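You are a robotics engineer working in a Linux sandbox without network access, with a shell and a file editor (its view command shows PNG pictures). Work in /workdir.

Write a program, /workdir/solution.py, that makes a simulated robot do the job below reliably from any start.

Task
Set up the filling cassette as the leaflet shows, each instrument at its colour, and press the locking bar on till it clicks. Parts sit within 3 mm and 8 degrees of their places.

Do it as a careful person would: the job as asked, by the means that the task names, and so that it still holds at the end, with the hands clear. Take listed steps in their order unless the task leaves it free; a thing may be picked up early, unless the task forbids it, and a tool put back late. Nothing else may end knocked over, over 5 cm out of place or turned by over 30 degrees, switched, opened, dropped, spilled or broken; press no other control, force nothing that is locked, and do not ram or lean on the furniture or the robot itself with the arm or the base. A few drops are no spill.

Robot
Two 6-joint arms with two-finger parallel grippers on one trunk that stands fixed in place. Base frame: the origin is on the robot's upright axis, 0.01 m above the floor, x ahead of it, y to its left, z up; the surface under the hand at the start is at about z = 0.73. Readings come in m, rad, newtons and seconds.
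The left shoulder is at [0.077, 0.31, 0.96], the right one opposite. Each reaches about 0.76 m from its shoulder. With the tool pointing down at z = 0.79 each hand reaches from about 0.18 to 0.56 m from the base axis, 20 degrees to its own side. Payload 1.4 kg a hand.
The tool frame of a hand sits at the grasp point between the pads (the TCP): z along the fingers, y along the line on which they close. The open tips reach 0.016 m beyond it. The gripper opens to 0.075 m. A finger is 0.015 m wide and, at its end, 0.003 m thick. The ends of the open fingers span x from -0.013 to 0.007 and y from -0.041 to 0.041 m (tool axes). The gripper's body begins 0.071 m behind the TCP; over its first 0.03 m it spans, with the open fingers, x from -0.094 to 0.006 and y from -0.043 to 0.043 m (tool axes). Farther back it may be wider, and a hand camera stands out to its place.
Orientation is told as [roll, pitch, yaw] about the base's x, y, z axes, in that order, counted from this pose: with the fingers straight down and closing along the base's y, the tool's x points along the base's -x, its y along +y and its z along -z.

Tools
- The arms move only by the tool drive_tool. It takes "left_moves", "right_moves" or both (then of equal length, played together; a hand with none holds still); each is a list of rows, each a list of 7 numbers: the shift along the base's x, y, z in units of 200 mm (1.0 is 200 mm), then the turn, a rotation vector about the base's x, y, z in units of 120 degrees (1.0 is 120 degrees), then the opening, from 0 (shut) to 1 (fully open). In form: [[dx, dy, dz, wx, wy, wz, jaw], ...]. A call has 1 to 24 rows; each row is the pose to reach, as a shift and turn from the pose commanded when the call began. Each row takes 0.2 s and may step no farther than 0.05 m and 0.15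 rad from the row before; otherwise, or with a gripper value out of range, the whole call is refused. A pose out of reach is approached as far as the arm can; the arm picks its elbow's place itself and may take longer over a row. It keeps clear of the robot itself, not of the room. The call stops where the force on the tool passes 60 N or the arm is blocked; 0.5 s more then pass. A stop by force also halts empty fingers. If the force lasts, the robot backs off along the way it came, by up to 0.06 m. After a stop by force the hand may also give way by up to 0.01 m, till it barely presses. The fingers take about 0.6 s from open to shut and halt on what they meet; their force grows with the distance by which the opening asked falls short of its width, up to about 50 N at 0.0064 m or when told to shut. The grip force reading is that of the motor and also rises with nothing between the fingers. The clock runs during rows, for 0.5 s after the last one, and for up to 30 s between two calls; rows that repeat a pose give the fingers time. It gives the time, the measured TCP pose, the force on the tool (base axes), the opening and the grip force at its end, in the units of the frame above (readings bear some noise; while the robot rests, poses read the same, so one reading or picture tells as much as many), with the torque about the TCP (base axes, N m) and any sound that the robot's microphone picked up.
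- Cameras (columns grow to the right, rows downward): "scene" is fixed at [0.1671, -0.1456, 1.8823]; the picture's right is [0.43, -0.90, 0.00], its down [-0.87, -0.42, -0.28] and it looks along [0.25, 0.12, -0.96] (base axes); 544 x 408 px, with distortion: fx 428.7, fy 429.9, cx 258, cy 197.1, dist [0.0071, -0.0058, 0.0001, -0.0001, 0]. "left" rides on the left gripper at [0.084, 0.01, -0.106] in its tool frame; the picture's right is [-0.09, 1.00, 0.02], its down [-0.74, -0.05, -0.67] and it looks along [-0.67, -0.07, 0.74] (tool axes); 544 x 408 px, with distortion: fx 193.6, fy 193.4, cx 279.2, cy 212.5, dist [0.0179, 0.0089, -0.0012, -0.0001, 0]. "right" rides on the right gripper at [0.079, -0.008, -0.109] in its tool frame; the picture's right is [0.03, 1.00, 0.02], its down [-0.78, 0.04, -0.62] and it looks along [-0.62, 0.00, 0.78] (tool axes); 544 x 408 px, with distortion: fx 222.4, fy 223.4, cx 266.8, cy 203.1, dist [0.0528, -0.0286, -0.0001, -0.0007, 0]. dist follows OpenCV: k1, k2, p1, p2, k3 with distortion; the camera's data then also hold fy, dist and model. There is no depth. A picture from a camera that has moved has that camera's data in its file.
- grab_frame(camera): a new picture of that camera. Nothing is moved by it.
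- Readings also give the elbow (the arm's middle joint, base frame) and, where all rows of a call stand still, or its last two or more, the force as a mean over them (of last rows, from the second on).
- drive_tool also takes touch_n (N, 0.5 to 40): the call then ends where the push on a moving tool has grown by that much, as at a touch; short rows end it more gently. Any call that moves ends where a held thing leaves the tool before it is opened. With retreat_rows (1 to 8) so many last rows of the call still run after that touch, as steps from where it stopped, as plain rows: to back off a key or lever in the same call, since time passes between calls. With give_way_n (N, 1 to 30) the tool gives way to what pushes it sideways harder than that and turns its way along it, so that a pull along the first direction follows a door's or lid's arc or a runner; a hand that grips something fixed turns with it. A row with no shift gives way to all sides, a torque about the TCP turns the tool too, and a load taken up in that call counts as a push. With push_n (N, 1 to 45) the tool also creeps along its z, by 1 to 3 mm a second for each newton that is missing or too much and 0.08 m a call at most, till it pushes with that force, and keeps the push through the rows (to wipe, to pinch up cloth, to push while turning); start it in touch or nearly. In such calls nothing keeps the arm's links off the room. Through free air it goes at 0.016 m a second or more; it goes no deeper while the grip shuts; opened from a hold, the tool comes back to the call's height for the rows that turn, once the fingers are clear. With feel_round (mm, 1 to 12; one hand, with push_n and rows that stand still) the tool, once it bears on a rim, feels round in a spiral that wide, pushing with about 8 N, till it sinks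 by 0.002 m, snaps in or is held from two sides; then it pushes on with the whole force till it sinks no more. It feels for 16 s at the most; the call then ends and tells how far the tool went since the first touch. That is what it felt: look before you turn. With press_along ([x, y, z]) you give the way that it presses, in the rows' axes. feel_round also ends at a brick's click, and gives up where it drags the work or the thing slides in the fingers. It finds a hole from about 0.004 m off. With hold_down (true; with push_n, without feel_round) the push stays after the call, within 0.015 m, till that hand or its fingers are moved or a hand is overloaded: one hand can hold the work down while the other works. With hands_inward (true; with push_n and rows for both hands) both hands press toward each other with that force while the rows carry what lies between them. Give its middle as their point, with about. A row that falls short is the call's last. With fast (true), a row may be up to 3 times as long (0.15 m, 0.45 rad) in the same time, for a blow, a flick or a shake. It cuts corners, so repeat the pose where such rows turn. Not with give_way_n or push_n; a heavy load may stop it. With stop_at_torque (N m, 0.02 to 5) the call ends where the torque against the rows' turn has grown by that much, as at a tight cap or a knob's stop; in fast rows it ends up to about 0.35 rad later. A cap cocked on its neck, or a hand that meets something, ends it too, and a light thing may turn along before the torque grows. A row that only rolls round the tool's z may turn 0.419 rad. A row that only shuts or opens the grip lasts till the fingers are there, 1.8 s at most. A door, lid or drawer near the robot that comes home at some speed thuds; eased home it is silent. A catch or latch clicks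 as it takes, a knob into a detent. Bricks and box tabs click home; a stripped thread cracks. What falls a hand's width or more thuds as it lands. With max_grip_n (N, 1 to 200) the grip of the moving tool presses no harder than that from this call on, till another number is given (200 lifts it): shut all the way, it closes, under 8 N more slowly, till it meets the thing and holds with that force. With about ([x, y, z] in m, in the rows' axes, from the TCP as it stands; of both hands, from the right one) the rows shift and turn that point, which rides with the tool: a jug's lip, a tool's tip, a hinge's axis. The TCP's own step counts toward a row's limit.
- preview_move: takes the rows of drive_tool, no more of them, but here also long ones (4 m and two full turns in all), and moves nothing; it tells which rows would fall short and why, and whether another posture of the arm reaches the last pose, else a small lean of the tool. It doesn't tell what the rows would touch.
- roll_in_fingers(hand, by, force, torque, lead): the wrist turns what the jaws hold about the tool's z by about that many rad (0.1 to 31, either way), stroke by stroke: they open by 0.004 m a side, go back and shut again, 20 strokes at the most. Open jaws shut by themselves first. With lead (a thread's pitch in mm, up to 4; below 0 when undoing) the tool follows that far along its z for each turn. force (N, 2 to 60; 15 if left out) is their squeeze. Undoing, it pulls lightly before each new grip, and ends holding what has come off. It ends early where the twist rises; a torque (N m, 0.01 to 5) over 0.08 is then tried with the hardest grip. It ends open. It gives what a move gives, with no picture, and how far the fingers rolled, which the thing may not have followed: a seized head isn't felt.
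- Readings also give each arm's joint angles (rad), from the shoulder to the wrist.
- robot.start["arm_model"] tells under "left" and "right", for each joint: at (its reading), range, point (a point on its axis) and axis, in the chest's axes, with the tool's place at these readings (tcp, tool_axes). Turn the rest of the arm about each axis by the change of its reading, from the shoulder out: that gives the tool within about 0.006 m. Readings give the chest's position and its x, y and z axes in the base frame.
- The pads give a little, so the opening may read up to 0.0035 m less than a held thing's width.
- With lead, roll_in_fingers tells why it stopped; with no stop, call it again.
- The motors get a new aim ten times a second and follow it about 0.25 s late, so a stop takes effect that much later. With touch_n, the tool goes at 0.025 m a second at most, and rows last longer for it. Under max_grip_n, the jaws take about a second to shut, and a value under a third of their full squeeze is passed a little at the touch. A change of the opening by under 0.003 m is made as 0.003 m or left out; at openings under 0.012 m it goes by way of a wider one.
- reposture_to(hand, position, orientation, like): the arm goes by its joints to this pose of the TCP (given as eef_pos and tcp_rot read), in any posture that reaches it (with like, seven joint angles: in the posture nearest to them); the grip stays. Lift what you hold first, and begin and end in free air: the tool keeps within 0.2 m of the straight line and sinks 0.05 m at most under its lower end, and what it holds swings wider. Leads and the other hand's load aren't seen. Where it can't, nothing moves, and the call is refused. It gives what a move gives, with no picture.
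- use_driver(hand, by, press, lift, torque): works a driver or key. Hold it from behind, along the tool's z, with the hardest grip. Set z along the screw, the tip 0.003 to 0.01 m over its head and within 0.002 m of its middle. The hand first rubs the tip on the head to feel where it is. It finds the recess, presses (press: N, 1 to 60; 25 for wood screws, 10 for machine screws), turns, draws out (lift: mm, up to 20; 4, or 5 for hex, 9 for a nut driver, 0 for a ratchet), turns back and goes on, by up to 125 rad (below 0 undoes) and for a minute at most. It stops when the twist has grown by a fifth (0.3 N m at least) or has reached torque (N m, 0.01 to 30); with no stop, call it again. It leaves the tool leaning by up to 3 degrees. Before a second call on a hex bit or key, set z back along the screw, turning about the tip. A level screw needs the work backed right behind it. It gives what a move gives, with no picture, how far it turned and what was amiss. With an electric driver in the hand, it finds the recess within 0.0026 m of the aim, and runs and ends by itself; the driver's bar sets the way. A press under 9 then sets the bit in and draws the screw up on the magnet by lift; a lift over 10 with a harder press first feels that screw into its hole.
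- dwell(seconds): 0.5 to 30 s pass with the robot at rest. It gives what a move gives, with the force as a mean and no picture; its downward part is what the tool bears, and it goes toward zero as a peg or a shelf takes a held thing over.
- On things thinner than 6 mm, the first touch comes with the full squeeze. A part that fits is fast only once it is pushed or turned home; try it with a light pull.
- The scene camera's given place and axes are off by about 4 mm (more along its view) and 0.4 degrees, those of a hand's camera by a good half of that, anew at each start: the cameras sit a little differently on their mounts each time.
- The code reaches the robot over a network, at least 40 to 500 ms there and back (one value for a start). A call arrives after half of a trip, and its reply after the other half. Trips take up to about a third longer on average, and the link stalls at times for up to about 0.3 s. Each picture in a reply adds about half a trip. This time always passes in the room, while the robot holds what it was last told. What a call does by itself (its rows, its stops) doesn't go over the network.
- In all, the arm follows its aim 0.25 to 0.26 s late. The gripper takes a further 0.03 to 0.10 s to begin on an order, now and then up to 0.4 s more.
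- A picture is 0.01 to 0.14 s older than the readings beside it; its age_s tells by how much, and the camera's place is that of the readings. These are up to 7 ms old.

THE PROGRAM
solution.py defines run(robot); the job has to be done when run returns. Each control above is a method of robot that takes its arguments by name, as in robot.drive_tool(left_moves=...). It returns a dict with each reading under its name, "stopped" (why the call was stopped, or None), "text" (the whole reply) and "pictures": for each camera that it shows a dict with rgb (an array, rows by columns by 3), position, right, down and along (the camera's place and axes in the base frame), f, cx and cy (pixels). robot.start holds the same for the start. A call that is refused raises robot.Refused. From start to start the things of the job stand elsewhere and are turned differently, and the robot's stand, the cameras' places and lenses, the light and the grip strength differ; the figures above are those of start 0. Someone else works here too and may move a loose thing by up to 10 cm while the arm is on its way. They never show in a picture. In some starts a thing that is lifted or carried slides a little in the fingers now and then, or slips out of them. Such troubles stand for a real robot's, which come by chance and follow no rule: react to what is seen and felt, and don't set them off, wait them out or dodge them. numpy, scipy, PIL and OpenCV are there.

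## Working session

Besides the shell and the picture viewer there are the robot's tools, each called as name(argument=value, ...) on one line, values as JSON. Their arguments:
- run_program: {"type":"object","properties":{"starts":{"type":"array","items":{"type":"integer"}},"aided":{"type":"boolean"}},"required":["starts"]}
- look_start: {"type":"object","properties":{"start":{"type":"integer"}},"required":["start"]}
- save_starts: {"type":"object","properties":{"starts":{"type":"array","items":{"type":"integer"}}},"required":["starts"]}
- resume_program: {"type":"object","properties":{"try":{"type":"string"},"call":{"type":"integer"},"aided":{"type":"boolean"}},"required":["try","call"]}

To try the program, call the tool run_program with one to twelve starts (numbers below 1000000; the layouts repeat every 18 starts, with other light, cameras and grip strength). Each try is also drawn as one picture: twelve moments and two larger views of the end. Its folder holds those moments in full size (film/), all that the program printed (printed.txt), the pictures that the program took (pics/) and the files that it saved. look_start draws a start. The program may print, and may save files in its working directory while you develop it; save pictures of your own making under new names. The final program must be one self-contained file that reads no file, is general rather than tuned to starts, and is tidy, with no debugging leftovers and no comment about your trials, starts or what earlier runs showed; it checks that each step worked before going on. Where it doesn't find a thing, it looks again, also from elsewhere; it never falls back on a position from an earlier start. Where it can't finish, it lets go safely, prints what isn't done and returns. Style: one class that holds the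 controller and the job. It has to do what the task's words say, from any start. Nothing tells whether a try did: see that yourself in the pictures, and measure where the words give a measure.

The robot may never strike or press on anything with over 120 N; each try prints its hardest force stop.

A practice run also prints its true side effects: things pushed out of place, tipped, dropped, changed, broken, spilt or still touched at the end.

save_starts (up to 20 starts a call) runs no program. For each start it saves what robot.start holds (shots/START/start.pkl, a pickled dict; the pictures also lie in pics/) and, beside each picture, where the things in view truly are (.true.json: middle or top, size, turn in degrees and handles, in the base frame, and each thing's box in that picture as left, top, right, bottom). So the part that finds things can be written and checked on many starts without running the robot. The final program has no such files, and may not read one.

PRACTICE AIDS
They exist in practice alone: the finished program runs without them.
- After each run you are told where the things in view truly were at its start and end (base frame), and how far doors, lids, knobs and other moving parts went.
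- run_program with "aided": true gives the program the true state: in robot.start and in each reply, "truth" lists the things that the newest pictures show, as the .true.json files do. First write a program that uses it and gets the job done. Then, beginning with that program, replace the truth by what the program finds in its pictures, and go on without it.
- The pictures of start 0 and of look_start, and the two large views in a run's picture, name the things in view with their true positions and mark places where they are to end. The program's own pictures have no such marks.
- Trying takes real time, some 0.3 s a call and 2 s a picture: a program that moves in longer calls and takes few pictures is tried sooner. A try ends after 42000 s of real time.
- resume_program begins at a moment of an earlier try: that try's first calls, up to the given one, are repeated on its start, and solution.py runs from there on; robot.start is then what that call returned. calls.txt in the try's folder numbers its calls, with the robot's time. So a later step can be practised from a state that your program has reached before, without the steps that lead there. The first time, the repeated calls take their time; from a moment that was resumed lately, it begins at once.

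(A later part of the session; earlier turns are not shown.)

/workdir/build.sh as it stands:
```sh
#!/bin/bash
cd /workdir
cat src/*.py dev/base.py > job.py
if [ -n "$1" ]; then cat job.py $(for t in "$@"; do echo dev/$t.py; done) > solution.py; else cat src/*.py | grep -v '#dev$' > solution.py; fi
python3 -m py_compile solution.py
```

run_program(starts=[500010,83,114,132,150,102,120,101,119,100,108,112])

```text
start 500010: the program ran to its end; ended at 792 s after 488 calls; force stops 0; side effects: none; picture: runs/044_start500010/film.png
truly, at the start (base frame, m): filling cassette middle [0.527, -0.026, 0.761], turned -83.0 degrees; silicone rail middle [0.463, -0.393, 0.759], turned 100.0 degrees; silicone rail middle [0.494, -0.381, 0.759], turned 98.0 degrees; red mirror middle [0.499, 0.244, 0.764], turned -92.0 degrees; orange explorer middle [0.504, 0.335, 0.764], turned -92.0 degrees; yellow pocket probe middle [0.498, 0.184, 0.764], turned -92.0 degrees; green excavator middle [0.506, 0.395, 0.764], turned -92.0 degrees; blue plugger middle [0.503, 0.305, 0.764], turned -92.0 degrees; purple burnisher middle [0.505, 0.364, 0.764], turned 88.0 degrees; white liner applicator middle [0.499, 0.214, 0.764], turned 88.0 degrees; black composite paddle middle [0.501, 0.274, 0.764], turned -92.0 degrees; red bur stand middle [0.582, -0.289, 0.768], turned 151.0 degrees; liner cup middle [0.591, -0.36, 0.763], turned -59.0 degrees; pellet holder middle [0.616, -0.434, 0.767], turned 88.0 degrees; locking bar middle [0.54, -0.352, 0.759], turned 103.0 degrees; cream fittings tray middle [0.525, -0.366, 0.748], turned -73.0 degrees
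truly, at the end (base frame, m): filling cassette middle [0.528, -0.026, 0.761], turned -83.0 degrees; silicone rail middle [0.484, -0.006, 0.759], turned 97.0 degrees; silicone rail middle [0.566, 0.003, 0.759], turned 97.0 degrees; red mirror middle [0.512, 0.093, 0.764], turned -83.0 degrees; orange explorer middle [0.518, 0.067, 0.764], turned -84.0 degrees; yellow pocket probe middle [0.522, 0.04, 0.764], turned -84.0 degrees; green excavator middle [0.522, 0.013, 0.764], turned -84.0 degrees; blue plugger middle [0.525, -0.014, 0.764], turned -84.0 degrees; purple burnisher middle [0.529, -0.041, 0.764], turned 97.0 degrees; white liner applicator middle [0.532, -0.068, 0.764], turned 96.0 degrees; black composite paddle middle [0.535, -0.095, 0.764], turned -84.0 degrees; red bur stand middle [0.599, -0.14, 0.768], turned 97.0 degrees; liner cup middle [0.539, -0.147, 0.763], turned 8.0 degrees; pellet holder middle [0.479, -0.153, 0.767], turned 154.0 degrees; locking bar middle [0.525, -0.001, 0.78], turned 97.0 degrees; cream fittings tray middle [0.525, -0.366, 0.748], turned -73.0 degrees
The cassette is set up, and the locking bar has clicked.
real 1045 s, 488 calls, 162 pictures, not seated: []

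start 83: the program ran to its end; ended at 1089 s after 541 calls; force stops 0; side effects: none; picture: runs/044_start83/film.png
truly, at the start (base frame, m): filling cassette middle [0.479, -0.121, 0.749], turned 178.0 degrees; silicone rail middle [0.424, -0.468, 0.748], turned 92.0 degrees; silicone rail middle [0.478, -0.438, 0.748], turned 90.0 degrees; red mirror middle [0.495, 0.144, 0.752], turned -76.0 degrees; orange explorer middle [0.475, 0.226, 0.752], turned -76.0 degrees; yellow pocket probe middle [0.51, 0.09, 0.752], turned -76.0 degrees; green excavator middle [0.462, 0.28, 0.752], turned -76.0 degrees; blue plugger middle [0.482, 0.199, 0.752], turned -76.0 degrees; purple burnisher middle [0.503, 0.117, 0.752], turned -76.0 degrees; white liner applicator middle [0.469, 0.252, 0.752], turned -76.0 degrees; black composite paddle middle [0.489, 0.171, 0.752], turned -76.0 degrees; red bur stand middle [0.556, -0.377, 0.757], turned -91.0 degrees; liner cup middle [0.572, -0.449, 0.752], turned 16.0 degrees; pellet holder middle [0.552, -0.531, 0.755], turned 173.0 degrees; locking bar middle [0.51, -0.464, 0.748], turned 89.0 degrees; cream fittings tray middle [0.498, -0.454, 0.738], turned -94.0 degrees
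truly, at the end (base frame, m): filling cassette middle [0.48, -0.135, 0.749], turned 178.0 degrees; silicone rail middle [0.501, -0.174, 0.748], turned 178.0 degrees; silicone rail middle [0.505, -0.097, 0.748], turned 178.0 degrees; red mirror middle [0.59, -0.139, 0.752], turned 178.0 degrees; orange explorer middle [0.566, -0.139, 0.752], turned 177.0 degrees; yellow pocket probe middle [0.541, -0.138, 0.752], turned -3.0 degrees; green excavator middle [0.515, -0.137, 0.752], turned 177.0 degrees; blue plugger middle [0.49, -0.135, 0.752], turned 177.0 degrees; purple burnisher middle [0.466, -0.135, 0.752], turned 177.0 degrees; white liner applicator middle [0.441, -0.133, 0.752], turned 177.0 degrees; black composite paddle middle [0.415, -0.131, 0.752], turned -3.0 degrees; red bur stand middle [0.365, -0.183, 0.756], turned -2.0 degrees; liner cup middle [0.367, -0.127, 0.752], turned 58.0 degrees; pellet holder middle [0.37, -0.072, 0.755], turned -132.0 degrees; locking bar middle [0.503, -0.136, 0.768], turned 178.0 degrees; cream fittings tray middle [0.498, -0.454, 0.738], turned -94.0 degrees
The cassette is set up, and the locking bar has clicked.
real 1246 s, 541 calls, 163 pictures, not seated: []

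start 114: the program ran to its end; ended at 885 s after 527 calls; force stops 0; side effects: none; picture: runs/044_start114/film.png
truly, at the start (base frame, m): filling cassette middle [0.527, -0.026, 0.761], turned -83.0 degrees; silicone rail middle [0.463, -0.393, 0.759], turned 100.0 degrees; silicone rail middle [0.494, -0.381, 0.759], turned 98.0 degrees; red mirror middle [0.5, 0.244, 0.764], turned -92.0 degrees; orange explorer middle [0.504, 0.335, 0.764], turned -92.0 degrees; yellow pocket probe middle [0.498, 0.184, 0.764], turned -92.0 degrees; green excavator middle [0.506, 0.395, 0.764], turned -92.0 degrees; blue plugger middle [0.503, 0.305, 0.764], turned -92.0 degrees; purple burnisher middle [0.505, 0.364, 0.764], turned 88.0 degrees; white liner applicator middle [0.499, 0.214, 0.764], turned 88.0 degrees; black composite paddle middle [0.501, 0.274, 0.764], turned -92.0 degrees; red bur stand middle [0.582, -0.289, 0.768], turned 151.0 degrees; liner cup middle [0.591, -0.36, 0.763], turned -59.0 degrees; pellet holder middle [0.616, -0.434, 0.767], turned 88.0 degrees; locking bar middle [0.54, -0.352, 0.759], turned 103.0 degrees; cream fittings tray middle [0.525, -0.366, 0.748], turned -73.0 degrees
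truly, at the end (base frame, m): filling cassette middle [0.527, -0.026, 0.761], turned -84.0 degrees; silicone rail middle [0.483, -0.006, 0.759], turned 96.0 degrees; silicone rail middle [0.566, 0.003, 0.759], turned 96.0 degrees; red mirror middle [0.515, 0.093, 0.764], turned -84.0 degrees; orange explorer middle [0.517, 0.066, 0.764], turned -84.0 degrees; yellow pocket probe middle [0.52, 0.039, 0.764], turned -84.0 degrees; green excavator middle [0.524, 0.012, 0.764], turned -84.0 degrees; blue plugger middle [0.525, -0.015, 0.764], turned -84.0 degrees; purple burnisher middle [0.529, -0.042, 0.764], turned 96.0 degrees; white liner applicator middle [0.532, -0.069, 0.764], turned 96.0 degrees; black composite paddle middle [0.535, -0.095, 0.764], turned -84.0 degrees; red bur stand middle [0.598, -0.141, 0.768], turned 97.0 degrees; liner cup middle [0.538, -0.147, 0.763], turned 8.0 degrees; pellet holder middle [0.479, -0.154, 0.767], turned 154.0 degrees; locking bar middle [0.525, -0.001, 0.78], turned 96.0 degrees; cream fittings tray middle [0.525, -0.366, 0.748], turned -73.0 degrees
The cassette is set up, and the locking bar has clicked.
real 1150 s, 527 calls, 174 pictures, not seated: []

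start 132: the program ran to its end; ended at 761 s after 447 calls; force stops 0; side effects: none; picture: runs/044_start132/film.png
truly, at the start (base frame, m): filling cassette middle [0.527, -0.026, 0.761], turned -83.0 degrees; silicone rail middle [0.463, -0.393, 0.759], turned 100.0 degrees; silicone rail middle [0.494, -0.381, 0.759], turned 98.0 degrees; red mirror middle [0.499, 0.244, 0.764], turned -92.0 degrees; orange explorer middle [0.504, 0.335, 0.764], turned -92.0 degrees; yellow pocket probe middle [0.498, 0.184, 0.764], turned -92.0 degrees; green excavator middle [0.506, 0.395, 0.764], turned -92.0 degrees; blue plugger middle [0.503, 0.305, 0.764], turned -92.0 degrees; purple burnisher middle [0.505, 0.364, 0.764], turned 88.0 degrees; white liner applicator middle [0.499, 0.214, 0.764], turned 88.0 degrees; black composite paddle middle [0.501, 0.274, 0.764], turned -92.0 degrees; red bur stand middle [0.582, -0.289, 0.768], turned 151.0 degrees; liner cup middle [0.591, -0.36, 0.763], turned -59.0 degrees; pellet holder middle [0.616, -0.434, 0.767], turned 88.0 degrees; locking bar middle [0.54, -0.353, 0.759], turned 103.0 degrees; cream fittings tray middle [0.525, -0.366, 0.748], turned -73.0 degrees
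truly, at the end (base frame, m): filling cassette middle [0.529, -0.025, 0.761], turned -84.0 degrees; silicone rail middle [0.484, -0.005, 0.759], turned 96.0 degrees; silicone rail middle [0.568, 0.005, 0.759], turned 96.0 degrees; red mirror middle [0.514, 0.094, 0.764], turned -84.0 degrees; orange explorer middle [0.519, 0.068, 0.764], turned -84.0 degrees; yellow pocket probe middle [0.523, 0.041, 0.764], turned -84.0 degrees; green excavator middle [0.524, 0.014, 0.764], turned -84.0 degrees; blue plugger middle [0.526, -0.013, 0.764], turned -84.0 degrees; purple burnisher middle [0.529, -0.041, 0.764], turned 96.0 degrees; white liner applicator middle [0.534, -0.067, 0.764], turned 96.0 degrees; black composite paddle middle [0.536, -0.095, 0.764], turned -84.0 degrees; red bur stand middle [0.599, -0.14, 0.768], turned 96.0 degrees; liner cup middle [0.539, -0.146, 0.763], turned 7.0 degrees; pellet holder middle [0.48, -0.153, 0.767], turned 154.0 degrees; locking bar middle [0.526, 0.0, 0.78], turned 96.0 degrees; cream fittings tray middle [0.525, -0.366, 0.748], turned -73.0 degrees
The cassette is set up, and the locking bar has clicked.
real 965 s, 447 calls, 150 pictures, not seated: []

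start 150: the program ran to its end; ended at 723 s after 429 calls; force stops 0; side effects: none; picture: runs/044_start150/film.png
truly, at the start (base frame, m): filling cassette middle [0.527, -0.026, 0.761], turned -83.0 degrees; silicone rail middle [0.463, -0.393, 0.759], turned 100.0 degrees; silicone rail middle [0.494, -0.381, 0.759], turned 98.0 degrees; red mirror middle [0.499, 0.244, 0.764], turned -92.0 degrees; orange explorer middle [0.504, 0.335, 0.764], turned -92.0 degrees; yellow pocket probe middle [0.498, 0.184, 0.764], turned -92.0 degrees; green excavator middle [0.506, 0.395, 0.764], turned -92.0 degrees; blue plugger middle [0.503, 0.305, 0.764], turned -92.0 degrees; purple burnisher middle [0.505, 0.364, 0.764], turned 88.0 degrees; white liner applicator middle [0.499, 0.214, 0.764], turned 88.0 degrees; black composite paddle middle [0.501, 0.274, 0.764], turned -92.0 degrees; red bur stand middle [0.582, -0.289, 0.768], turned 151.0 degrees; liner cup middle [0.591, -0.36, 0.763], turned -59.0 degrees; pellet holder middle [0.616, -0.434, 0.767], turned 88.0 degrees; locking bar middle [0.54, -0.352, 0.759], turned 103.0 degrees; cream fittings tray middle [0.525, -0.366, 0.748], turned -73.0 degrees
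truly, at the end (base frame, m): filling cassette middle [0.529, -0.025, 0.761], turned -84.0 degrees; silicone rail middle [0.568, 0.004, 0.759], turned 96.0 degrees; silicone rail middle [0.484, -0.005, 0.759], turned 96.0 degrees; red mirror middle [0.516, 0.093, 0.764], turned -84.0 degrees; orange explorer middle [0.519, 0.066, 0.764], turned -84.0 degrees; yellow pocket probe middle [0.523, 0.04, 0.764], turned -84.0 degrees; green excavator middle [0.525, 0.013, 0.764], turned -84.0 degrees; blue plugger middle [0.527, -0.014, 0.764], turned -84.0 degrees; purple burnisher middle [0.53, -0.041, 0.764], turned 96.0 degrees; white liner applicator middle [0.534, -0.067, 0.764], turned 96.0 degrees; black composite paddle middle [0.535, -0.095, 0.764], turned -84.0 degrees; red bur stand middle [0.6, -0.14, 0.768], turned 96.0 degrees; liner cup middle [0.54, -0.146, 0.763], turned 7.0 degrees; pellet holder middle [0.481, -0.153, 0.767], turned 154.0 degrees; locking bar middle [0.526, -0.001, 0.78], turned 96.0 degrees; cream fittings tray middle [0.525, -0.366, 0.748], turned -73.0 degrees
The cassette is set up, and the locking bar has clicked.
real 971 s, 429 calls, 144 pictures, not seated: []

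start 102: the program ran to its end; ended at 982 s after 598 calls; force stops 0; side effects: none; picture: runs/044_start102/film.png
truly, at the start (base frame, m): filling cassette middle [0.524, -0.045, 0.758], turned 11.0 degrees; silicone rail middle [0.473, -0.393, 0.757], turned -81.0 degrees; silicone rail middle [0.524, -0.37, 0.757], turned 84.0 degrees; red mirror middle [0.511, 0.163, 0.761], turned -95.0 degrees; orange explorer middle [0.518, 0.244, 0.761], turned -95.0 degrees; yellow pocket probe middle [0.507, 0.11, 0.761], turned -95.0 degrees; green excavator middle [0.522, 0.296, 0.761], turned -95.0 degrees; blue plugger middle [0.516, 0.217, 0.761], turned -95.0 degrees; purple burnisher middle [0.509, 0.137, 0.761], turned -95.0 degrees; white liner applicator middle [0.52, 0.27, 0.761], turned -95.0 degrees; black composite paddle middle [0.514, 0.19, 0.761], turned -95.0 degrees; red bur stand middle [0.613, -0.296, 0.765], turned -54.0 degrees; liner cup middle [0.62, -0.412, 0.761], turned -109.0 degrees; pellet holder middle [0.593, -0.477, 0.764], turned -145.0 degrees; locking bar middle [0.56, -0.371, 0.757], turned 87.0 degrees; cream fittings tray middle [0.546, -0.383, 0.747], turned -93.0 degrees
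truly, at the end (base frame, m): filling cassette middle [0.524, -0.045, 0.758], turned 11.0 degrees; silicone rail middle [0.509, -0.085, 0.756], turned -169.0 degrees; silicone rail middle [0.495, -0.012, 0.756], turned -169.0 degrees; red mirror middle [0.42, -0.065, 0.761], turned 11.0 degrees; orange explorer middle [0.443, -0.058, 0.761], turned -169.0 degrees; yellow pocket probe middle [0.467, -0.054, 0.761], turned -169.0 degrees; green excavator middle [0.491, -0.051, 0.761], turned -169.0 degrees; blue plugger middle [0.514, -0.044, 0.761], turned -169.0 degrees; purple burnisher middle [0.537, -0.039, 0.761], turned -169.0 degrees; white liner applicator middle [0.561, -0.036, 0.761], turned -169.0 degrees; black composite paddle middle [0.584, -0.031, 0.761], turned -169.0 degrees; red bur stand middle [0.621, 0.026, 0.765], turned 10.0 degrees; liner cup middle [0.631, -0.027, 0.76], turned -69.0 degrees; pellet holder middle [0.641, -0.079, 0.763], turned -105.0 degrees; locking bar middle [0.503, -0.049, 0.775], turned -169.0 degrees; cream fittings tray middle [0.546, -0.383, 0.747], turned -93.0 degrees
The cassette is set up, and the locking bar has clicked.
real 1211 s, 598 calls, 185 pictures, not seated: []

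start 120: the program ran to its end; ended at 861 s after 512 calls; force stops 0; side effects: none; picture: runs/044_start120/film.png
truly, at the start (base frame, m): filling cassette middle [0.524, -0.044, 0.758], turned 11.0 degrees; silicone rail middle [0.473, -0.393, 0.757], turned -81.0 degrees; silicone rail middle [0.524, -0.37, 0.757], turned 84.0 degrees; red mirror middle [0.511, 0.163, 0.761], turned -94.0 degrees; orange explorer middle [0.518, 0.244, 0.761], turned -94.0 degrees; yellow pocket probe middle [0.507, 0.111, 0.761], turned -94.0 degrees; green excavator middle [0.522, 0.297, 0.761], turned -94.0 degrees; blue plugger middle [0.516, 0.217, 0.761], turned -94.0 degrees; purple burnisher middle [0.509, 0.137, 0.761], turned -94.0 degrees; white liner applicator middle [0.52, 0.27, 0.761], turned -94.0 degrees; black composite paddle middle [0.513, 0.19, 0.761], turned -94.0 degrees; red bur stand middle [0.613, -0.296, 0.765], turned -54.0 degrees; liner cup middle [0.62, -0.412, 0.761], turned -109.0 degrees; pellet holder middle [0.593, -0.477, 0.764], turned -145.0 degrees; locking bar middle [0.561, -0.371, 0.757], turned 87.0 degrees; cream fittings tray middle [0.546, -0.382, 0.747], turned -93.0 degrees
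truly, at the end (base frame, m): filling cassette middle [0.526, -0.044, 0.758], turned 11.0 degrees; silicone rail middle [0.511, -0.085, 0.756], turned 11.0 degrees; silicone rail middle [0.497, -0.012, 0.756], turned -169.0 degrees; red mirror middle [0.421, -0.066, 0.761], turned 11.0 degrees; orange explorer middle [0.445, -0.06, 0.761], turned -169.0 degrees; yellow pocket probe middle [0.468, -0.055, 0.761], turned -169.0 degrees; green excavator middle [0.492, -0.049, 0.761], turned -169.0 degrees; blue plugger middle [0.516, -0.044, 0.761], turned -169.0 degrees; purple burnisher middle [0.54, -0.04, 0.761], turned -169.0 degrees; white liner applicator middle [0.563, -0.035, 0.761], turned -169.0 degrees; black composite paddle middle [0.586, -0.031, 0.761], turned -169.0 degrees; red bur stand middle [0.622, 0.027, 0.765], turned 11.0 degrees; liner cup middle [0.632, -0.026, 0.76], turned -96.0 degrees; pellet holder middle [0.642, -0.077, 0.763], turned -101.0 degrees; locking bar middle [0.504, -0.048, 0.775], turned -169.0 degrees; cream fittings tray middle [0.546, -0.382, 0.747], turned -93.0 degrees
The cassette is set up, and the locking bar has clicked.
real 1070 s, 512 calls, 159 pictures, not seated: []

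start 101: the program ran to its end; ended at 922 s after 561 calls; force stops 0; side effects: none; picture: runs/044_start101/film.png
truly, at the start (base frame, m): filling cassette middle [0.479, -0.121, 0.749], turned 178.0 degrees; silicone rail middle [0.424, -0.468, 0.748], turned 92.0 degrees; silicone rail middle [0.478, -0.438, 0.748], turned 90.0 degrees; red mirror middle [0.495, 0.144, 0.752], turned -76.0 degrees; orange explorer middle [0.475, 0.226, 0.752], turned -76.0 degrees; yellow pocket probe middle [0.51, 0.09, 0.752], turned -76.0 degrees; green excavator middle [0.462, 0.28, 0.752], turned -76.0 degrees; blue plugger middle [0.482, 0.199, 0.752], turned -76.0 degrees; purple burnisher middle [0.503, 0.117, 0.752], turned -76.0 degrees; white liner applicator middle [0.469, 0.252, 0.752], turned -76.0 degrees; black composite paddle middle [0.489, 0.171, 0.752], turned -76.0 degrees; red bur stand middle [0.556, -0.377, 0.757], turned -91.0 degrees; liner cup middle [0.572, -0.449, 0.752], turned 16.0 degrees; pellet holder middle [0.552, -0.531, 0.755], turned 173.0 degrees; locking bar middle [0.51, -0.464, 0.748], turned 89.0 degrees; cream fittings tray middle [0.498, -0.454, 0.738], turned -94.0 degrees
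truly, at the end (base frame, m): filling cassette middle [0.479, -0.121, 0.749], turned 178.0 degrees; silicone rail middle [0.504, -0.084, 0.748], turned 178.0 degrees; silicone rail middle [0.5, -0.16, 0.748], turned 178.0 degrees; red mirror middle [0.59, -0.125, 0.752], turned 178.0 degrees; orange explorer middle [0.565, -0.125, 0.752], turned 177.0 degrees; yellow pocket probe middle [0.54, -0.125, 0.752], turned -2.0 degrees; green excavator middle [0.514, -0.123, 0.752], turned 177.0 degrees; blue plugger middle [0.49, -0.121, 0.752], turned 178.0 degrees; purple burnisher middle [0.465, -0.121, 0.752], turned 177.0 degrees; white liner applicator middle [0.44, -0.12, 0.752], turned 177.0 degrees; black composite paddle middle [0.415, -0.117, 0.752], turned 177.0 degrees; red bur stand middle [0.364, -0.17, 0.756], turned -2.0 degrees; liner cup middle [0.368, -0.114, 0.752], turned 57.0 degrees; pellet holder middle [0.37, -0.059, 0.755], turned -129.0 degrees; locking bar middle [0.502, -0.122, 0.768], turned 178.0 degrees; cream fittings tray middle [0.498, -0.454, 0.738], turned -94.0 degrees
The cassette is set up, and the locking bar has clicked.
real 1110 s, 561 calls, 173 pictures, not seated: []

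start 119: the program ran to its end; ended at 899 s after 532 calls; force stops 0; side effects: none; picture: runs/044_start119/film.png
truly, at the start (base frame, m): filling cassette middle [0.479, -0.121, 0.749], turned 178.0 degrees; silicone rail middle [0.424, -0.468, 0.748], turned 92.0 degrees; silicone rail middle [0.478, -0.438, 0.748], turned 90.0 degrees; red mirror middle [0.495, 0.144, 0.752], turned -76.0 degrees; orange explorer middle [0.475, 0.226, 0.752], turned -76.0 degrees; yellow pocket probe middle [0.51, 0.09, 0.752], turned -76.0 degrees; green excavator middle [0.462, 0.28, 0.752], turned -76.0 degrees; blue plugger middle [0.482, 0.199, 0.752], turned -76.0 degrees; purple burnisher middle [0.503, 0.117, 0.752], turned -76.0 degrees; white liner applicator middle [0.469, 0.252, 0.752], turned -76.0 degrees; black composite paddle middle [0.489, 0.171, 0.752], turned -76.0 degrees; red bur stand middle [0.556, -0.377, 0.757], turned -91.0 degrees; liner cup middle [0.572, -0.449, 0.752], turned 16.0 degrees; pellet holder middle [0.552, -0.531, 0.755], turned 173.0 degrees; locking bar middle [0.51, -0.464, 0.748], turned 89.0 degrees; cream fittings tray middle [0.498, -0.454, 0.738], turned -94.0 degrees
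truly, at the end (base frame, m): filling cassette middle [0.479, -0.121, 0.749], turned 178.0 degrees; silicone rail middle [0.504, -0.084, 0.748], turned 178.0 degrees; silicone rail middle [0.501, -0.161, 0.748], turned 178.0 degrees; red mirror middle [0.59, -0.126, 0.752], turned 178.0 degrees; orange explorer middle [0.565, -0.126, 0.752], turned 178.0 degrees; yellow pocket probe middle [0.539, -0.124, 0.752], turned -2.0 degrees; green excavator middle [0.514, -0.122, 0.752], turned 178.0 degrees; blue plugger middle [0.489, -0.121, 0.752], turned 178.0 degrees; purple burnisher middle [0.464, -0.119, 0.752], turned 178.0 degrees; white liner applicator middle [0.44, -0.12, 0.752], turned 178.0 degrees; black composite paddle middle [0.415, -0.117, 0.752], turned 178.0 degrees; red bur stand middle [0.365, -0.17, 0.756], turned -3.0 degrees; liner cup middle [0.367, -0.114, 0.752], turned 58.0 degrees; pellet holder middle [0.369, -0.059, 0.755], turned -128.0 degrees; locking bar middle [0.502, -0.122, 0.768], turned 178.0 degrees; cream fittings tray middle [0.498, -0.454, 0.738], turned -94.0 degrees
The cassette is set up, and the locking bar has clicked.
real 1086 s, 532 calls, 166 pictures, not seated: []

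start 100: the program ran to its end; ended at 943 s after 534 calls; force stops 0; side effects: none; picture: runs/044_start100/film.png
truly, at the start (base frame, m): filling cassette middle [0.506, -0.07, 0.756], turned 155.0 degrees; silicone rail middle [0.428, -0.379, 0.754], turned 80.0 degrees; silicone rail middle [0.468, -0.395, 0.754], turned 83.0 degrees; red mirror middle [0.517, 0.193, 0.759], turned -87.0 degrees; orange explorer middle [0.512, 0.28, 0.759], turned -87.0 degrees; yellow pocket probe middle [0.521, 0.135, 0.759], turned -87.0 degrees; green excavator middle [0.509, 0.338, 0.759], turned -87.0 degrees; blue plugger middle [0.514, 0.251, 0.759], turned -87.0 degrees; purple burnisher middle [0.52, 0.164, 0.759], turned -87.0 degrees; white liner applicator middle [0.511, 0.308, 0.759], turned -87.0 degrees; black composite paddle middle [0.516, 0.221, 0.759], turned -87.0 degrees; red bur stand middle [0.571, -0.355, 0.763], turned -131.0 degrees; liner cup middle [0.569, -0.42, 0.758], turned 60.0 degrees; pellet holder middle [0.563, -0.521, 0.762], turned 31.0 degrees; locking bar middle [0.511, -0.407, 0.754], turned 87.0 degrees; cream fittings tray middle [0.495, -0.406, 0.744], turned -93.0 degrees
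truly, at the end (base frame, m): filling cassette middle [0.506, -0.07, 0.756], turned 155.0 degrees; silicone rail middle [0.545, -0.044, 0.754], turned 155.0 degrees; silicone rail middle [0.511, -0.117, 0.754], turned 155.0 degrees; red mirror middle [0.61, -0.119, 0.759], turned 155.0 degrees; orange explorer middle [0.586, -0.11, 0.759], turned -25.0 degrees; yellow pocket probe middle [0.563, -0.096, 0.759], turned -25.0 degrees; green excavator middle [0.539, -0.087, 0.759], turned 154.0 degrees; blue plugger middle [0.516, -0.075, 0.759], turned 155.0 degrees; purple burnisher middle [0.493, -0.064, 0.759], turned 155.0 degrees; white liner applicator middle [0.47, -0.053, 0.759], turned 155.0 degrees; black composite paddle middle [0.446, -0.043, 0.759], turned 155.0 degrees; red bur stand middle [0.377, -0.07, 0.763], turned 155.0 degrees; liner cup middle [0.402, -0.018, 0.758], turned 79.0 degrees; pellet holder middle [0.426, 0.033, 0.762], turned 80.0 degrees; locking bar middle [0.528, -0.08, 0.775], turned 155.0 degrees; cream fittings tray middle [0.495, -0.406, 0.744], turned -93.0 degrees
The cassette is set up, and the locking bar has clicked.
real 1175 s, 534 calls, 170 pictures, not seated: []

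start 108: the program ran to its end; ended at 842 s after 536 calls; force stops 0; side effects: none; picture: runs/044_start108/film.png
truly, at the start (base frame, m): filling cassette middle [0.468, -0.162, 0.749], turned 98.0 degrees; silicone rail middle [0.468, -0.479, 0.747], turned 89.0 degrees; silicone rail middle [0.501, -0.474, 0.747], turned 93.0 degrees; red mirror middle [0.487, 0.116, 0.752], turned -84.0 degrees; orange explorer middle [0.478, 0.206, 0.752], turned -84.0 degrees; yellow pocket probe middle [0.494, 0.056, 0.752], turned -84.0 degrees; green excavator middle [0.471, 0.266, 0.752], turned -84.0 degrees; blue plugger middle [0.481, 0.176, 0.752], turned -84.0 degrees; purple burnisher middle [0.49, 0.086, 0.752], turned -84.0 degrees; white liner applicator middle [0.475, 0.235, 0.752], turned -84.0 degrees; black composite paddle middle [0.484, 0.145, 0.752], turned -84.0 degrees; red bur stand middle [0.608, -0.372, 0.756], turned 10.0 degrees; liner cup middle [0.587, -0.458, 0.751], turned -168.0 degrees; pellet holder middle [0.626, -0.559, 0.754], turned -9.0 degrees; locking bar middle [0.546, -0.482, 0.747], turned 99.0 degrees; cream fittings tray middle [0.531, -0.473, 0.736], turned -87.0 degrees
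truly, at the end (base frame, m): filling cassette middle [0.468, -0.162, 0.749], turned 98.0 degrees; silicone rail middle [0.512, -0.181, 0.747], turned 98.0 degrees; silicone rail middle [0.43, -0.192, 0.747], turned 98.0 degrees; red mirror middle [0.483, -0.28, 0.752], turned 97.0 degrees; orange explorer middle [0.48, -0.253, 0.752], turned -82.0 degrees; yellow pocket probe middle [0.475, -0.227, 0.752], turned -82.0 degrees; green excavator middle [0.471, -0.2, 0.752], turned -82.0 degrees; blue plugger middle [0.469, -0.174, 0.752], turned -82.0 degrees; purple burnisher middle [0.466, -0.146, 0.752], turned -82.0 degrees; white liner applicator middle [0.462, -0.12, 0.752], turned -82.0 degrees; black composite paddle middle [0.458, -0.093, 0.752], turned -82.0 degrees; red bur stand middle [0.395, -0.049, 0.756], turned 98.0 degrees; liner cup middle [0.455, -0.041, 0.751], turned -71.0 degrees; pellet holder middle [0.513, -0.033, 0.755], turned 73.0 degrees; locking bar middle [0.471, -0.186, 0.768], turned 98.0 degrees; cream fittings tray middle [0.531, -0.473, 0.736], turned -87.0 degrees
The cassette is set up, and the locking bar has clicked.
real 1066 s, 536 calls, 171 pictures, not seated: []

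start 112: the program ran to its end; ended at 958 s after 503 calls; force stops 0; side effects: none; picture: runs/044_start112/film.png
truly, at the start (base frame, m): filling cassette middle [0.505, -0.052, 0.76], turned -94.0 degrees; silicone rail middle [0.497, -0.378, 0.759], turned 106.0 degrees; silicone rail middle [0.534, -0.392, 0.759], turned -76.0 degrees; red mirror middle [0.51, 0.2, 0.763], turned -98.0 degrees; orange explorer middle [0.522, 0.283, 0.763], turned -98.0 degrees; yellow pocket probe middle [0.503, 0.145, 0.763], turned -98.0 degrees; green excavator middle [0.529, 0.338, 0.763], turned -98.0 degrees; blue plugger middle [0.518, 0.255, 0.763], turned -98.0 degrees; purple burnisher middle [0.514, 0.227, 0.763], turned 82.0 degrees; white liner applicator middle [0.525, 0.31, 0.763], turned -98.0 degrees; black composite paddle middle [0.506, 0.173, 0.763], turned 82.0 degrees; red bur stand middle [0.589, -0.282, 0.768], turned 37.0 degrees; liner cup middle [0.612, -0.35, 0.763], turned -16.0 degrees; pellet holder middle [0.661, -0.398, 0.766], turned -108.0 degrees; locking bar middle [0.574, -0.369, 0.759], turned 109.0 degrees; cream fittings tray middle [0.563, -0.367, 0.749], turned -73.0 degrees
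truly, at the end (base frame, m): filling cassette middle [0.505, -0.052, 0.76], turned -94.0 degrees; silicone rail middle [0.468, -0.026, 0.759], turned 86.0 degrees; silicone rail middle [0.546, -0.031, 0.759], turned -94.0 degrees; red mirror middle [0.511, 0.059, 0.763], turned -94.0 degrees; orange explorer middle [0.511, 0.034, 0.763], turned -94.0 degrees; yellow pocket probe middle [0.51, 0.008, 0.763], turned -94.0 degrees; green excavator middle [0.508, -0.017, 0.763], turned -94.0 degrees; blue plugger middle [0.505, -0.041, 0.763], turned -94.0 degrees; purple burnisher middle [0.503, -0.066, 0.763], turned 87.0 degrees; white liner applicator middle [0.504, -0.092, 0.763], turned -94.0 degrees; black composite paddle middle [0.501, -0.115, 0.763], turned 86.0 degrees; red bur stand middle [0.551, -0.168, 0.767], turned 86.0 degrees; liner cup middle [0.495, -0.164, 0.763], turned 41.0 degrees; pellet holder middle [0.441, -0.161, 0.766], turned -58.0 degrees; locking bar middle [0.507, -0.029, 0.779], turned 86.0 degrees; cream fittings tray middle [0.563, -0.367, 0.749], turned -73.0 degrees
The cassette is set up, and the locking bar has clicked.
real 1157 s, 503 calls, 169 pictures, not seated: []
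```

```bash
cd /workdir && for d in runs/044_*; do echo "== $d  plans $(grep -c ^PLAN $d/log.txt) slid $(grep -c SLID $d/log.txt)"; grep -E "SETBACK|STOPPED|ROOM" $d/log.txt; done; echo; grep -E "^PLAN|JUDGE.*(stand|bar)" runs/044_start500010/log.txt | tail -14; echo; grep -E "^PLAN|JUDGE|SETBACK|SLID|down|pressed|after" runs/044_start83/log.txt | cut -c1-170
```

```text
== runs/044_start100  plans 19 slid 0
== runs/044_start101  plans 20 slid 0
== runs/044_start102  plans 22 slid 1
== runs/044_start108  plans 23 slid 0
SETBACK 370 the black instrument has moved
== runs/044_start112  plans 17 slid 3
== runs/044_start114  plans 17 slid 1
== runs/044_start119  plans 20 slid 2
SETBACK 457 the bur stand is not where it was
== runs/044_start120  plans 19 slid 0
SETBACK 404 the liner cup is not where it was
== runs/044_start132  plans 18 slid 1
SETBACK 414 the locking bar is not where it was
== runs/044_start150  plans 15 slid 1
== runs/044_start500010  plans 18 slid 3
== runs/044_start83  plans 20 slid 1
  STOPPED 374 stopped in row 12 (left hand): the held thing left the tool; the commanded pose is now the measured one
SETBACK 374 stopped in row 12 (left hand): the held thing left the tool; the commanded pose is now the measured one
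ROOM 377 cassette right yaw -4 pitch 30 roll 0 [ -1. -14.  -0.]
SETBACK 393 no grip brings the black instrument to its place

PLAN 357 liner cup right yaw -0 pitch 15 roll -0 > yaw 66 pitch 15 roll 1 cost 0.3 [-0.  0. 19.] 
PLAN 385 bur stand right yaw 61 pitch 25 roll -0 > yaw 6 pitch 24 roll -0 cost 2.5 [ 0.   0.  18.7] 
  JUDGE 407 bur stand False [-0.1  0.2  0. ] 0.41
  JUDGE 409 bur stand True [0.5 0.  0. ] 0.53
  JUDGE 411 bur stand True [-0.8  1.1  0. ] 0.65
  JUDGE 419 bur stand False [0.5 0.6 0. ] 0.46
PLAN 419 bur stand right yaw 6 pitch 25 roll -0 > yaw 6 pitch 25 roll -0 cost 2.3 [ 0.  -0.1 23.9] 
  JUDGE 421 bur stand False [0.3 0.2 0. ] 0.61
  JUDGE 442 bur stand False [-0.3  0.4  0. ] 0.53
  JUDGE 444 bur stand True [0.5 0.1 0. ] 0.52
  JUDGE 446 bur stand True [-0.2  0.9  0. ] 0.44
  JUDGE 454 bur stand True [0.2 0.7 0. ] 0.53
PLAN 454 locking bar right yaw 13 pitch 25 roll 0 > yaw 6 pitch 24 roll -0 cost 0.7 [ 0.   0.  19.2] 
  JUDGE 486 locking bar True [0.3 0.3 0. ] 0.68

PLAN 40 rail right yaw 1 pitch 5 roll -0 > yaw 86 pitch 5 roll -0 cost 0.2 [ 0.  -0.  16.7] 
   down 0.4 0.4 [-1.2, -1.1, 1.7]
  JUDGE 65 rail True [-0.1  0.1  0. ] 0.59
PLAN 65 rail right yaw -1 pitch 5 roll -0 > yaw 86 pitch 5 roll -0 cost 0.1 [-0.  -0.  16.7] 
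   down 0.4 0.5 [0.6, 0.2, 1.4]
  JUDGE 87 rail True [ 0.  -0.3  0. ] 0.60
PLAN 87 red instrument left yaw 12 pitch 20 roll 11 > yaw -94 pitch 20 roll 11 cost 6.5 [-0.  -0.2  1.1] [ 431.8 -129.7  752.4]
   down 0.8 1.8 [-0.4, 0.7, 1.4]
PLAN 110 red instrument right yaw 86 pitch 10 roll -11 > yaw 86 pitch 10 roll -11 cost 3.2 [-12.5  -0.    0.2] 
   down 0.6 0.8 [-3.6, -1.3, 1.2]
  JUDGE 134 red instrument True [ 1.3 -0.4  0. ] 0.50
PLAN 134 orange instrument left yaw 12 pitch 20 roll 11 > yaw -94 pitch 20 roll 11 cost 4.0 [-0.  -0.2  1.1] [ 430.7 -130.7  753.6]
   down 0.4 1.3 [-0.9, 1.8, 2.2]
PLAN 157 orange instrument right yaw 86 pitch 20 roll 0 > yaw 86 pitch 20 roll 0 cost 0.8 [0.  0.  1.3] 
   down 0.7 1.1 [3.7, 2.0, 2.6]
  JUDGE 182 orange instrument False [2.  0.7 0. ] 0.54
PLAN 182 orange instrument right yaw 87 pitch 25 roll 0 > yaw 86 pitch 25 roll 0 cost 1.0 [-0.   0.   1.6] 
  JUDGE 184 orange instrument False [ 1.8  0.6 -0. ] 0.54
  JUDGE 197 orange instrument False [ 2.   0.8 -0. ] 0.55
PLAN 197 orange instrument right yaw 86 pitch 5 roll -11 > yaw 86 pitch 5 roll -11 cost 1.0 [ 0.   0.1 -0.3] 
  JUDGE 199 orange instrument False [0.  0.7 0. ] 0.50
  JUDGE 211 orange instrument True [ 1.6  0.5 -0. ] 0.54
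PLAN 211 yellow instrument right yaw 12 pitch 30 roll 0 > yaw 86 pitch 30 roll 0 cost 2.5 [ 0.  -0.   5.4] 
   down 0.7 0.8 [-3.4, -1.0, 2.4]
  JUDGE 237 yellow instrument False [ 2.4  0.4 -0. ] 0.57
PLAN 237 yellow instrument right yaw 86 pitch 10 roll 0 > yaw 86 pitch 10 roll 0 cost 0.3 [-0.   0.   0.4] 
  JUDGE 239 yellow instrument False [2.5 0.2 0. ] 0.63
  JUDGE 254 yellow instrument True [0.8 0.8 0. ] 0.56
PLAN 254 green instrument left yaw 12 pitch 25 roll 22 > yaw -94 pitch 25 roll 22 cost 3.4 [-0.  -1.7  4.1] 
   down 0.9 2.2 [2.0, -1.5, 1.2]
  JUDGE 280 green instrument True [ 0.5 -0.6 -0. ] 0.35
PLAN 280 blue instrument left yaw 12 pitch 20 roll 22 > yaw -94 pitch 20 roll 22 cost 2.1 [ 0.  -0.2  0.5] 
   down 0.5 1.1 [1.1, -0.4, 0.8]
  JUDGE 304 blue instrument True [-0.3 -0.4 -0. ] 0.39
PLAN 304 purple instrument left yaw 13 pitch 25 roll 11 > yaw -94 pitch 25 roll 11 cost 1.6 [ 0.  -0.3  1.4] 
   down 0.9 2.7 [1.9, -1.4, 0.9]
  JUDGE 333 purple instrument True [ 0.5 -0.6 -0. ] 0.38
PLAN 333 white instrument left yaw 13 pitch 20 roll 11 > yaw -94 pitch 20 roll 11 cost 1.3 [ 0.  -0.2  1.1] 
   down 0.4 1.3 [-3.5, 3.6, 1.8]
  JUDGE 362 white instrument True [ 0.7  0.6 -0. ] 0.71
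PLAN 362 black instrument left yaw 12 pitch 25 roll 0 > yaw -94 pitch 25 roll -0 cost 1.9 [-19.3   0.    1.6] 
SETBACK 374 stopped in row 12 (left hand): the held thing left the tool; the commanded pose is now the measured one
SETBACK 393 no grip brings the black instrument to its place
PLAN 398 black instrument left yaw -10 pitch 25 roll 0 > yaw -94 pitch 25 roll -0 cost 4.6 [19.3  0.   5.2] 
   down 1.1 0.7 [-5.2, 4.9, 1.6]
  JUDGE 426 black instrument True [-0.9 -0.4  0. ] 0.73
PLAN 426 pellet holder right yaw -30 pitch 20 roll 0 > yaw 26 pitch 20 roll 0 cost 0.4 [-0.   0.  21.5] 
   down 0.6 0.3 [-2.1, -1.2, 7.1]
  JUDGE 448 pellet holder True [-0.3 -0.6 -0. ] 0.87
PLAN 448 liner cup right yaw -15 pitch 15 roll -0 > yaw 26 pitch 15 roll 0 cost 0.2 [-0.   0.  18.2] 
   SLID 467
   down 4.9 1.1 [-2.0, -0.7, 9.2]
  JUDGE 478 liner cup True [ 0.5 -0.3 -0. ] 0.70
PLAN 478 bur stand right yaw -92 pitch 10 roll -0 > yaw -4 pitch 10 roll 0 cost 0.2 [ 0.   0.  16.8] 
   down 0.5 0.3 [-3.1, -2.3, 5.6]
  JUDGE 504 bur stand True [-0.3 -0.  -0. ] 0.63
  JUDGE 506 rail True [0.6 0.2 0. ] 0.61
  JUDGE 506 rail True [-0.1 -0.4  0. ] 0.67
  JUDGE 506 red instrument True [ 1.  -0.2  0. ] 0.56
  JUDGE 506 orange instrument True [ 1.7  0.2 -0. ] 0.51
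  JUDGE 506 yellow instrument True [0.9 0.2 0. ] 0.59
  JUDGE 506 green instrument True [ 0.6 -0.7 -0. ] 0.42
  JUDGE 508 blue instrument True [-0.2 -0.8 -0. ] 0.40
  JUDGE 508 purple instrument True [ 0.4 -0.4 -0. ] 0.39
  JUDGE 508 white instrument True [ 0.5  0.1 -0. ] 0.71
  JUDGE 508 black instrument True [-1.  -0.5 -0. ] 0.76
  JUDGE 510 pellet holder True [-0.1 -0.3  0. ] 0.67
  JUDGE 510 liner cup True [ 0.6 -0.3 -0. ] 0.68
  JUDGE 510 bur stand True [-0.2 -0.  -0. ] 0.61
PLAN 510 locking bar right yaw -2 pitch 5 roll -0 > yaw 86 pitch 5 roll -0 cost 0.1 [ 0.   0.  16.7] 
   down 0.6 1.5 [1.1, 1.2, 5.5]
   pressed 8 [4.2, 2.1, 10.1] [ 0.8  0.9  0.5  3.3 -7.  -1.4]
   pressed 18 [-1.6, 1.2, 17.5] [  2.3  -0.1  -2.6  -4.5 -13.5  -4.5]
   after [-4.6, -0.9, 4.2] [ 0.9 -0.7 -0.2 -8.3 -8.6 -4.7]
  JUDGE 539 locking bar True [ 0.3 -0.1  0. ] 0.72
```

```bash
cd /workdir && sed -n 372,377p runs/044_start83/calls.txt; ./build.sh && cp solution.py solution_v10.py && rm -rf src_v10 && cp -r src src_v10 && md5sum solution.py && grep -nE "truth|#dev|log\(\"|log\('|pickle|open\(" solution.py; awk 'length>120' solution.py; diff solution_v9.py solution.py | grep -c '^[<>]'
```

```text
372 764.5 s grab_frame
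373 766.7 s drive_tool
374 770.0 s drive_tool
375 771.3 s drive_tool
376 774.0 s drive_tool
377 774.3 s grab_frame
c418d2a7a2f27b82989236cd75ddf5a7  solution.py
21
```

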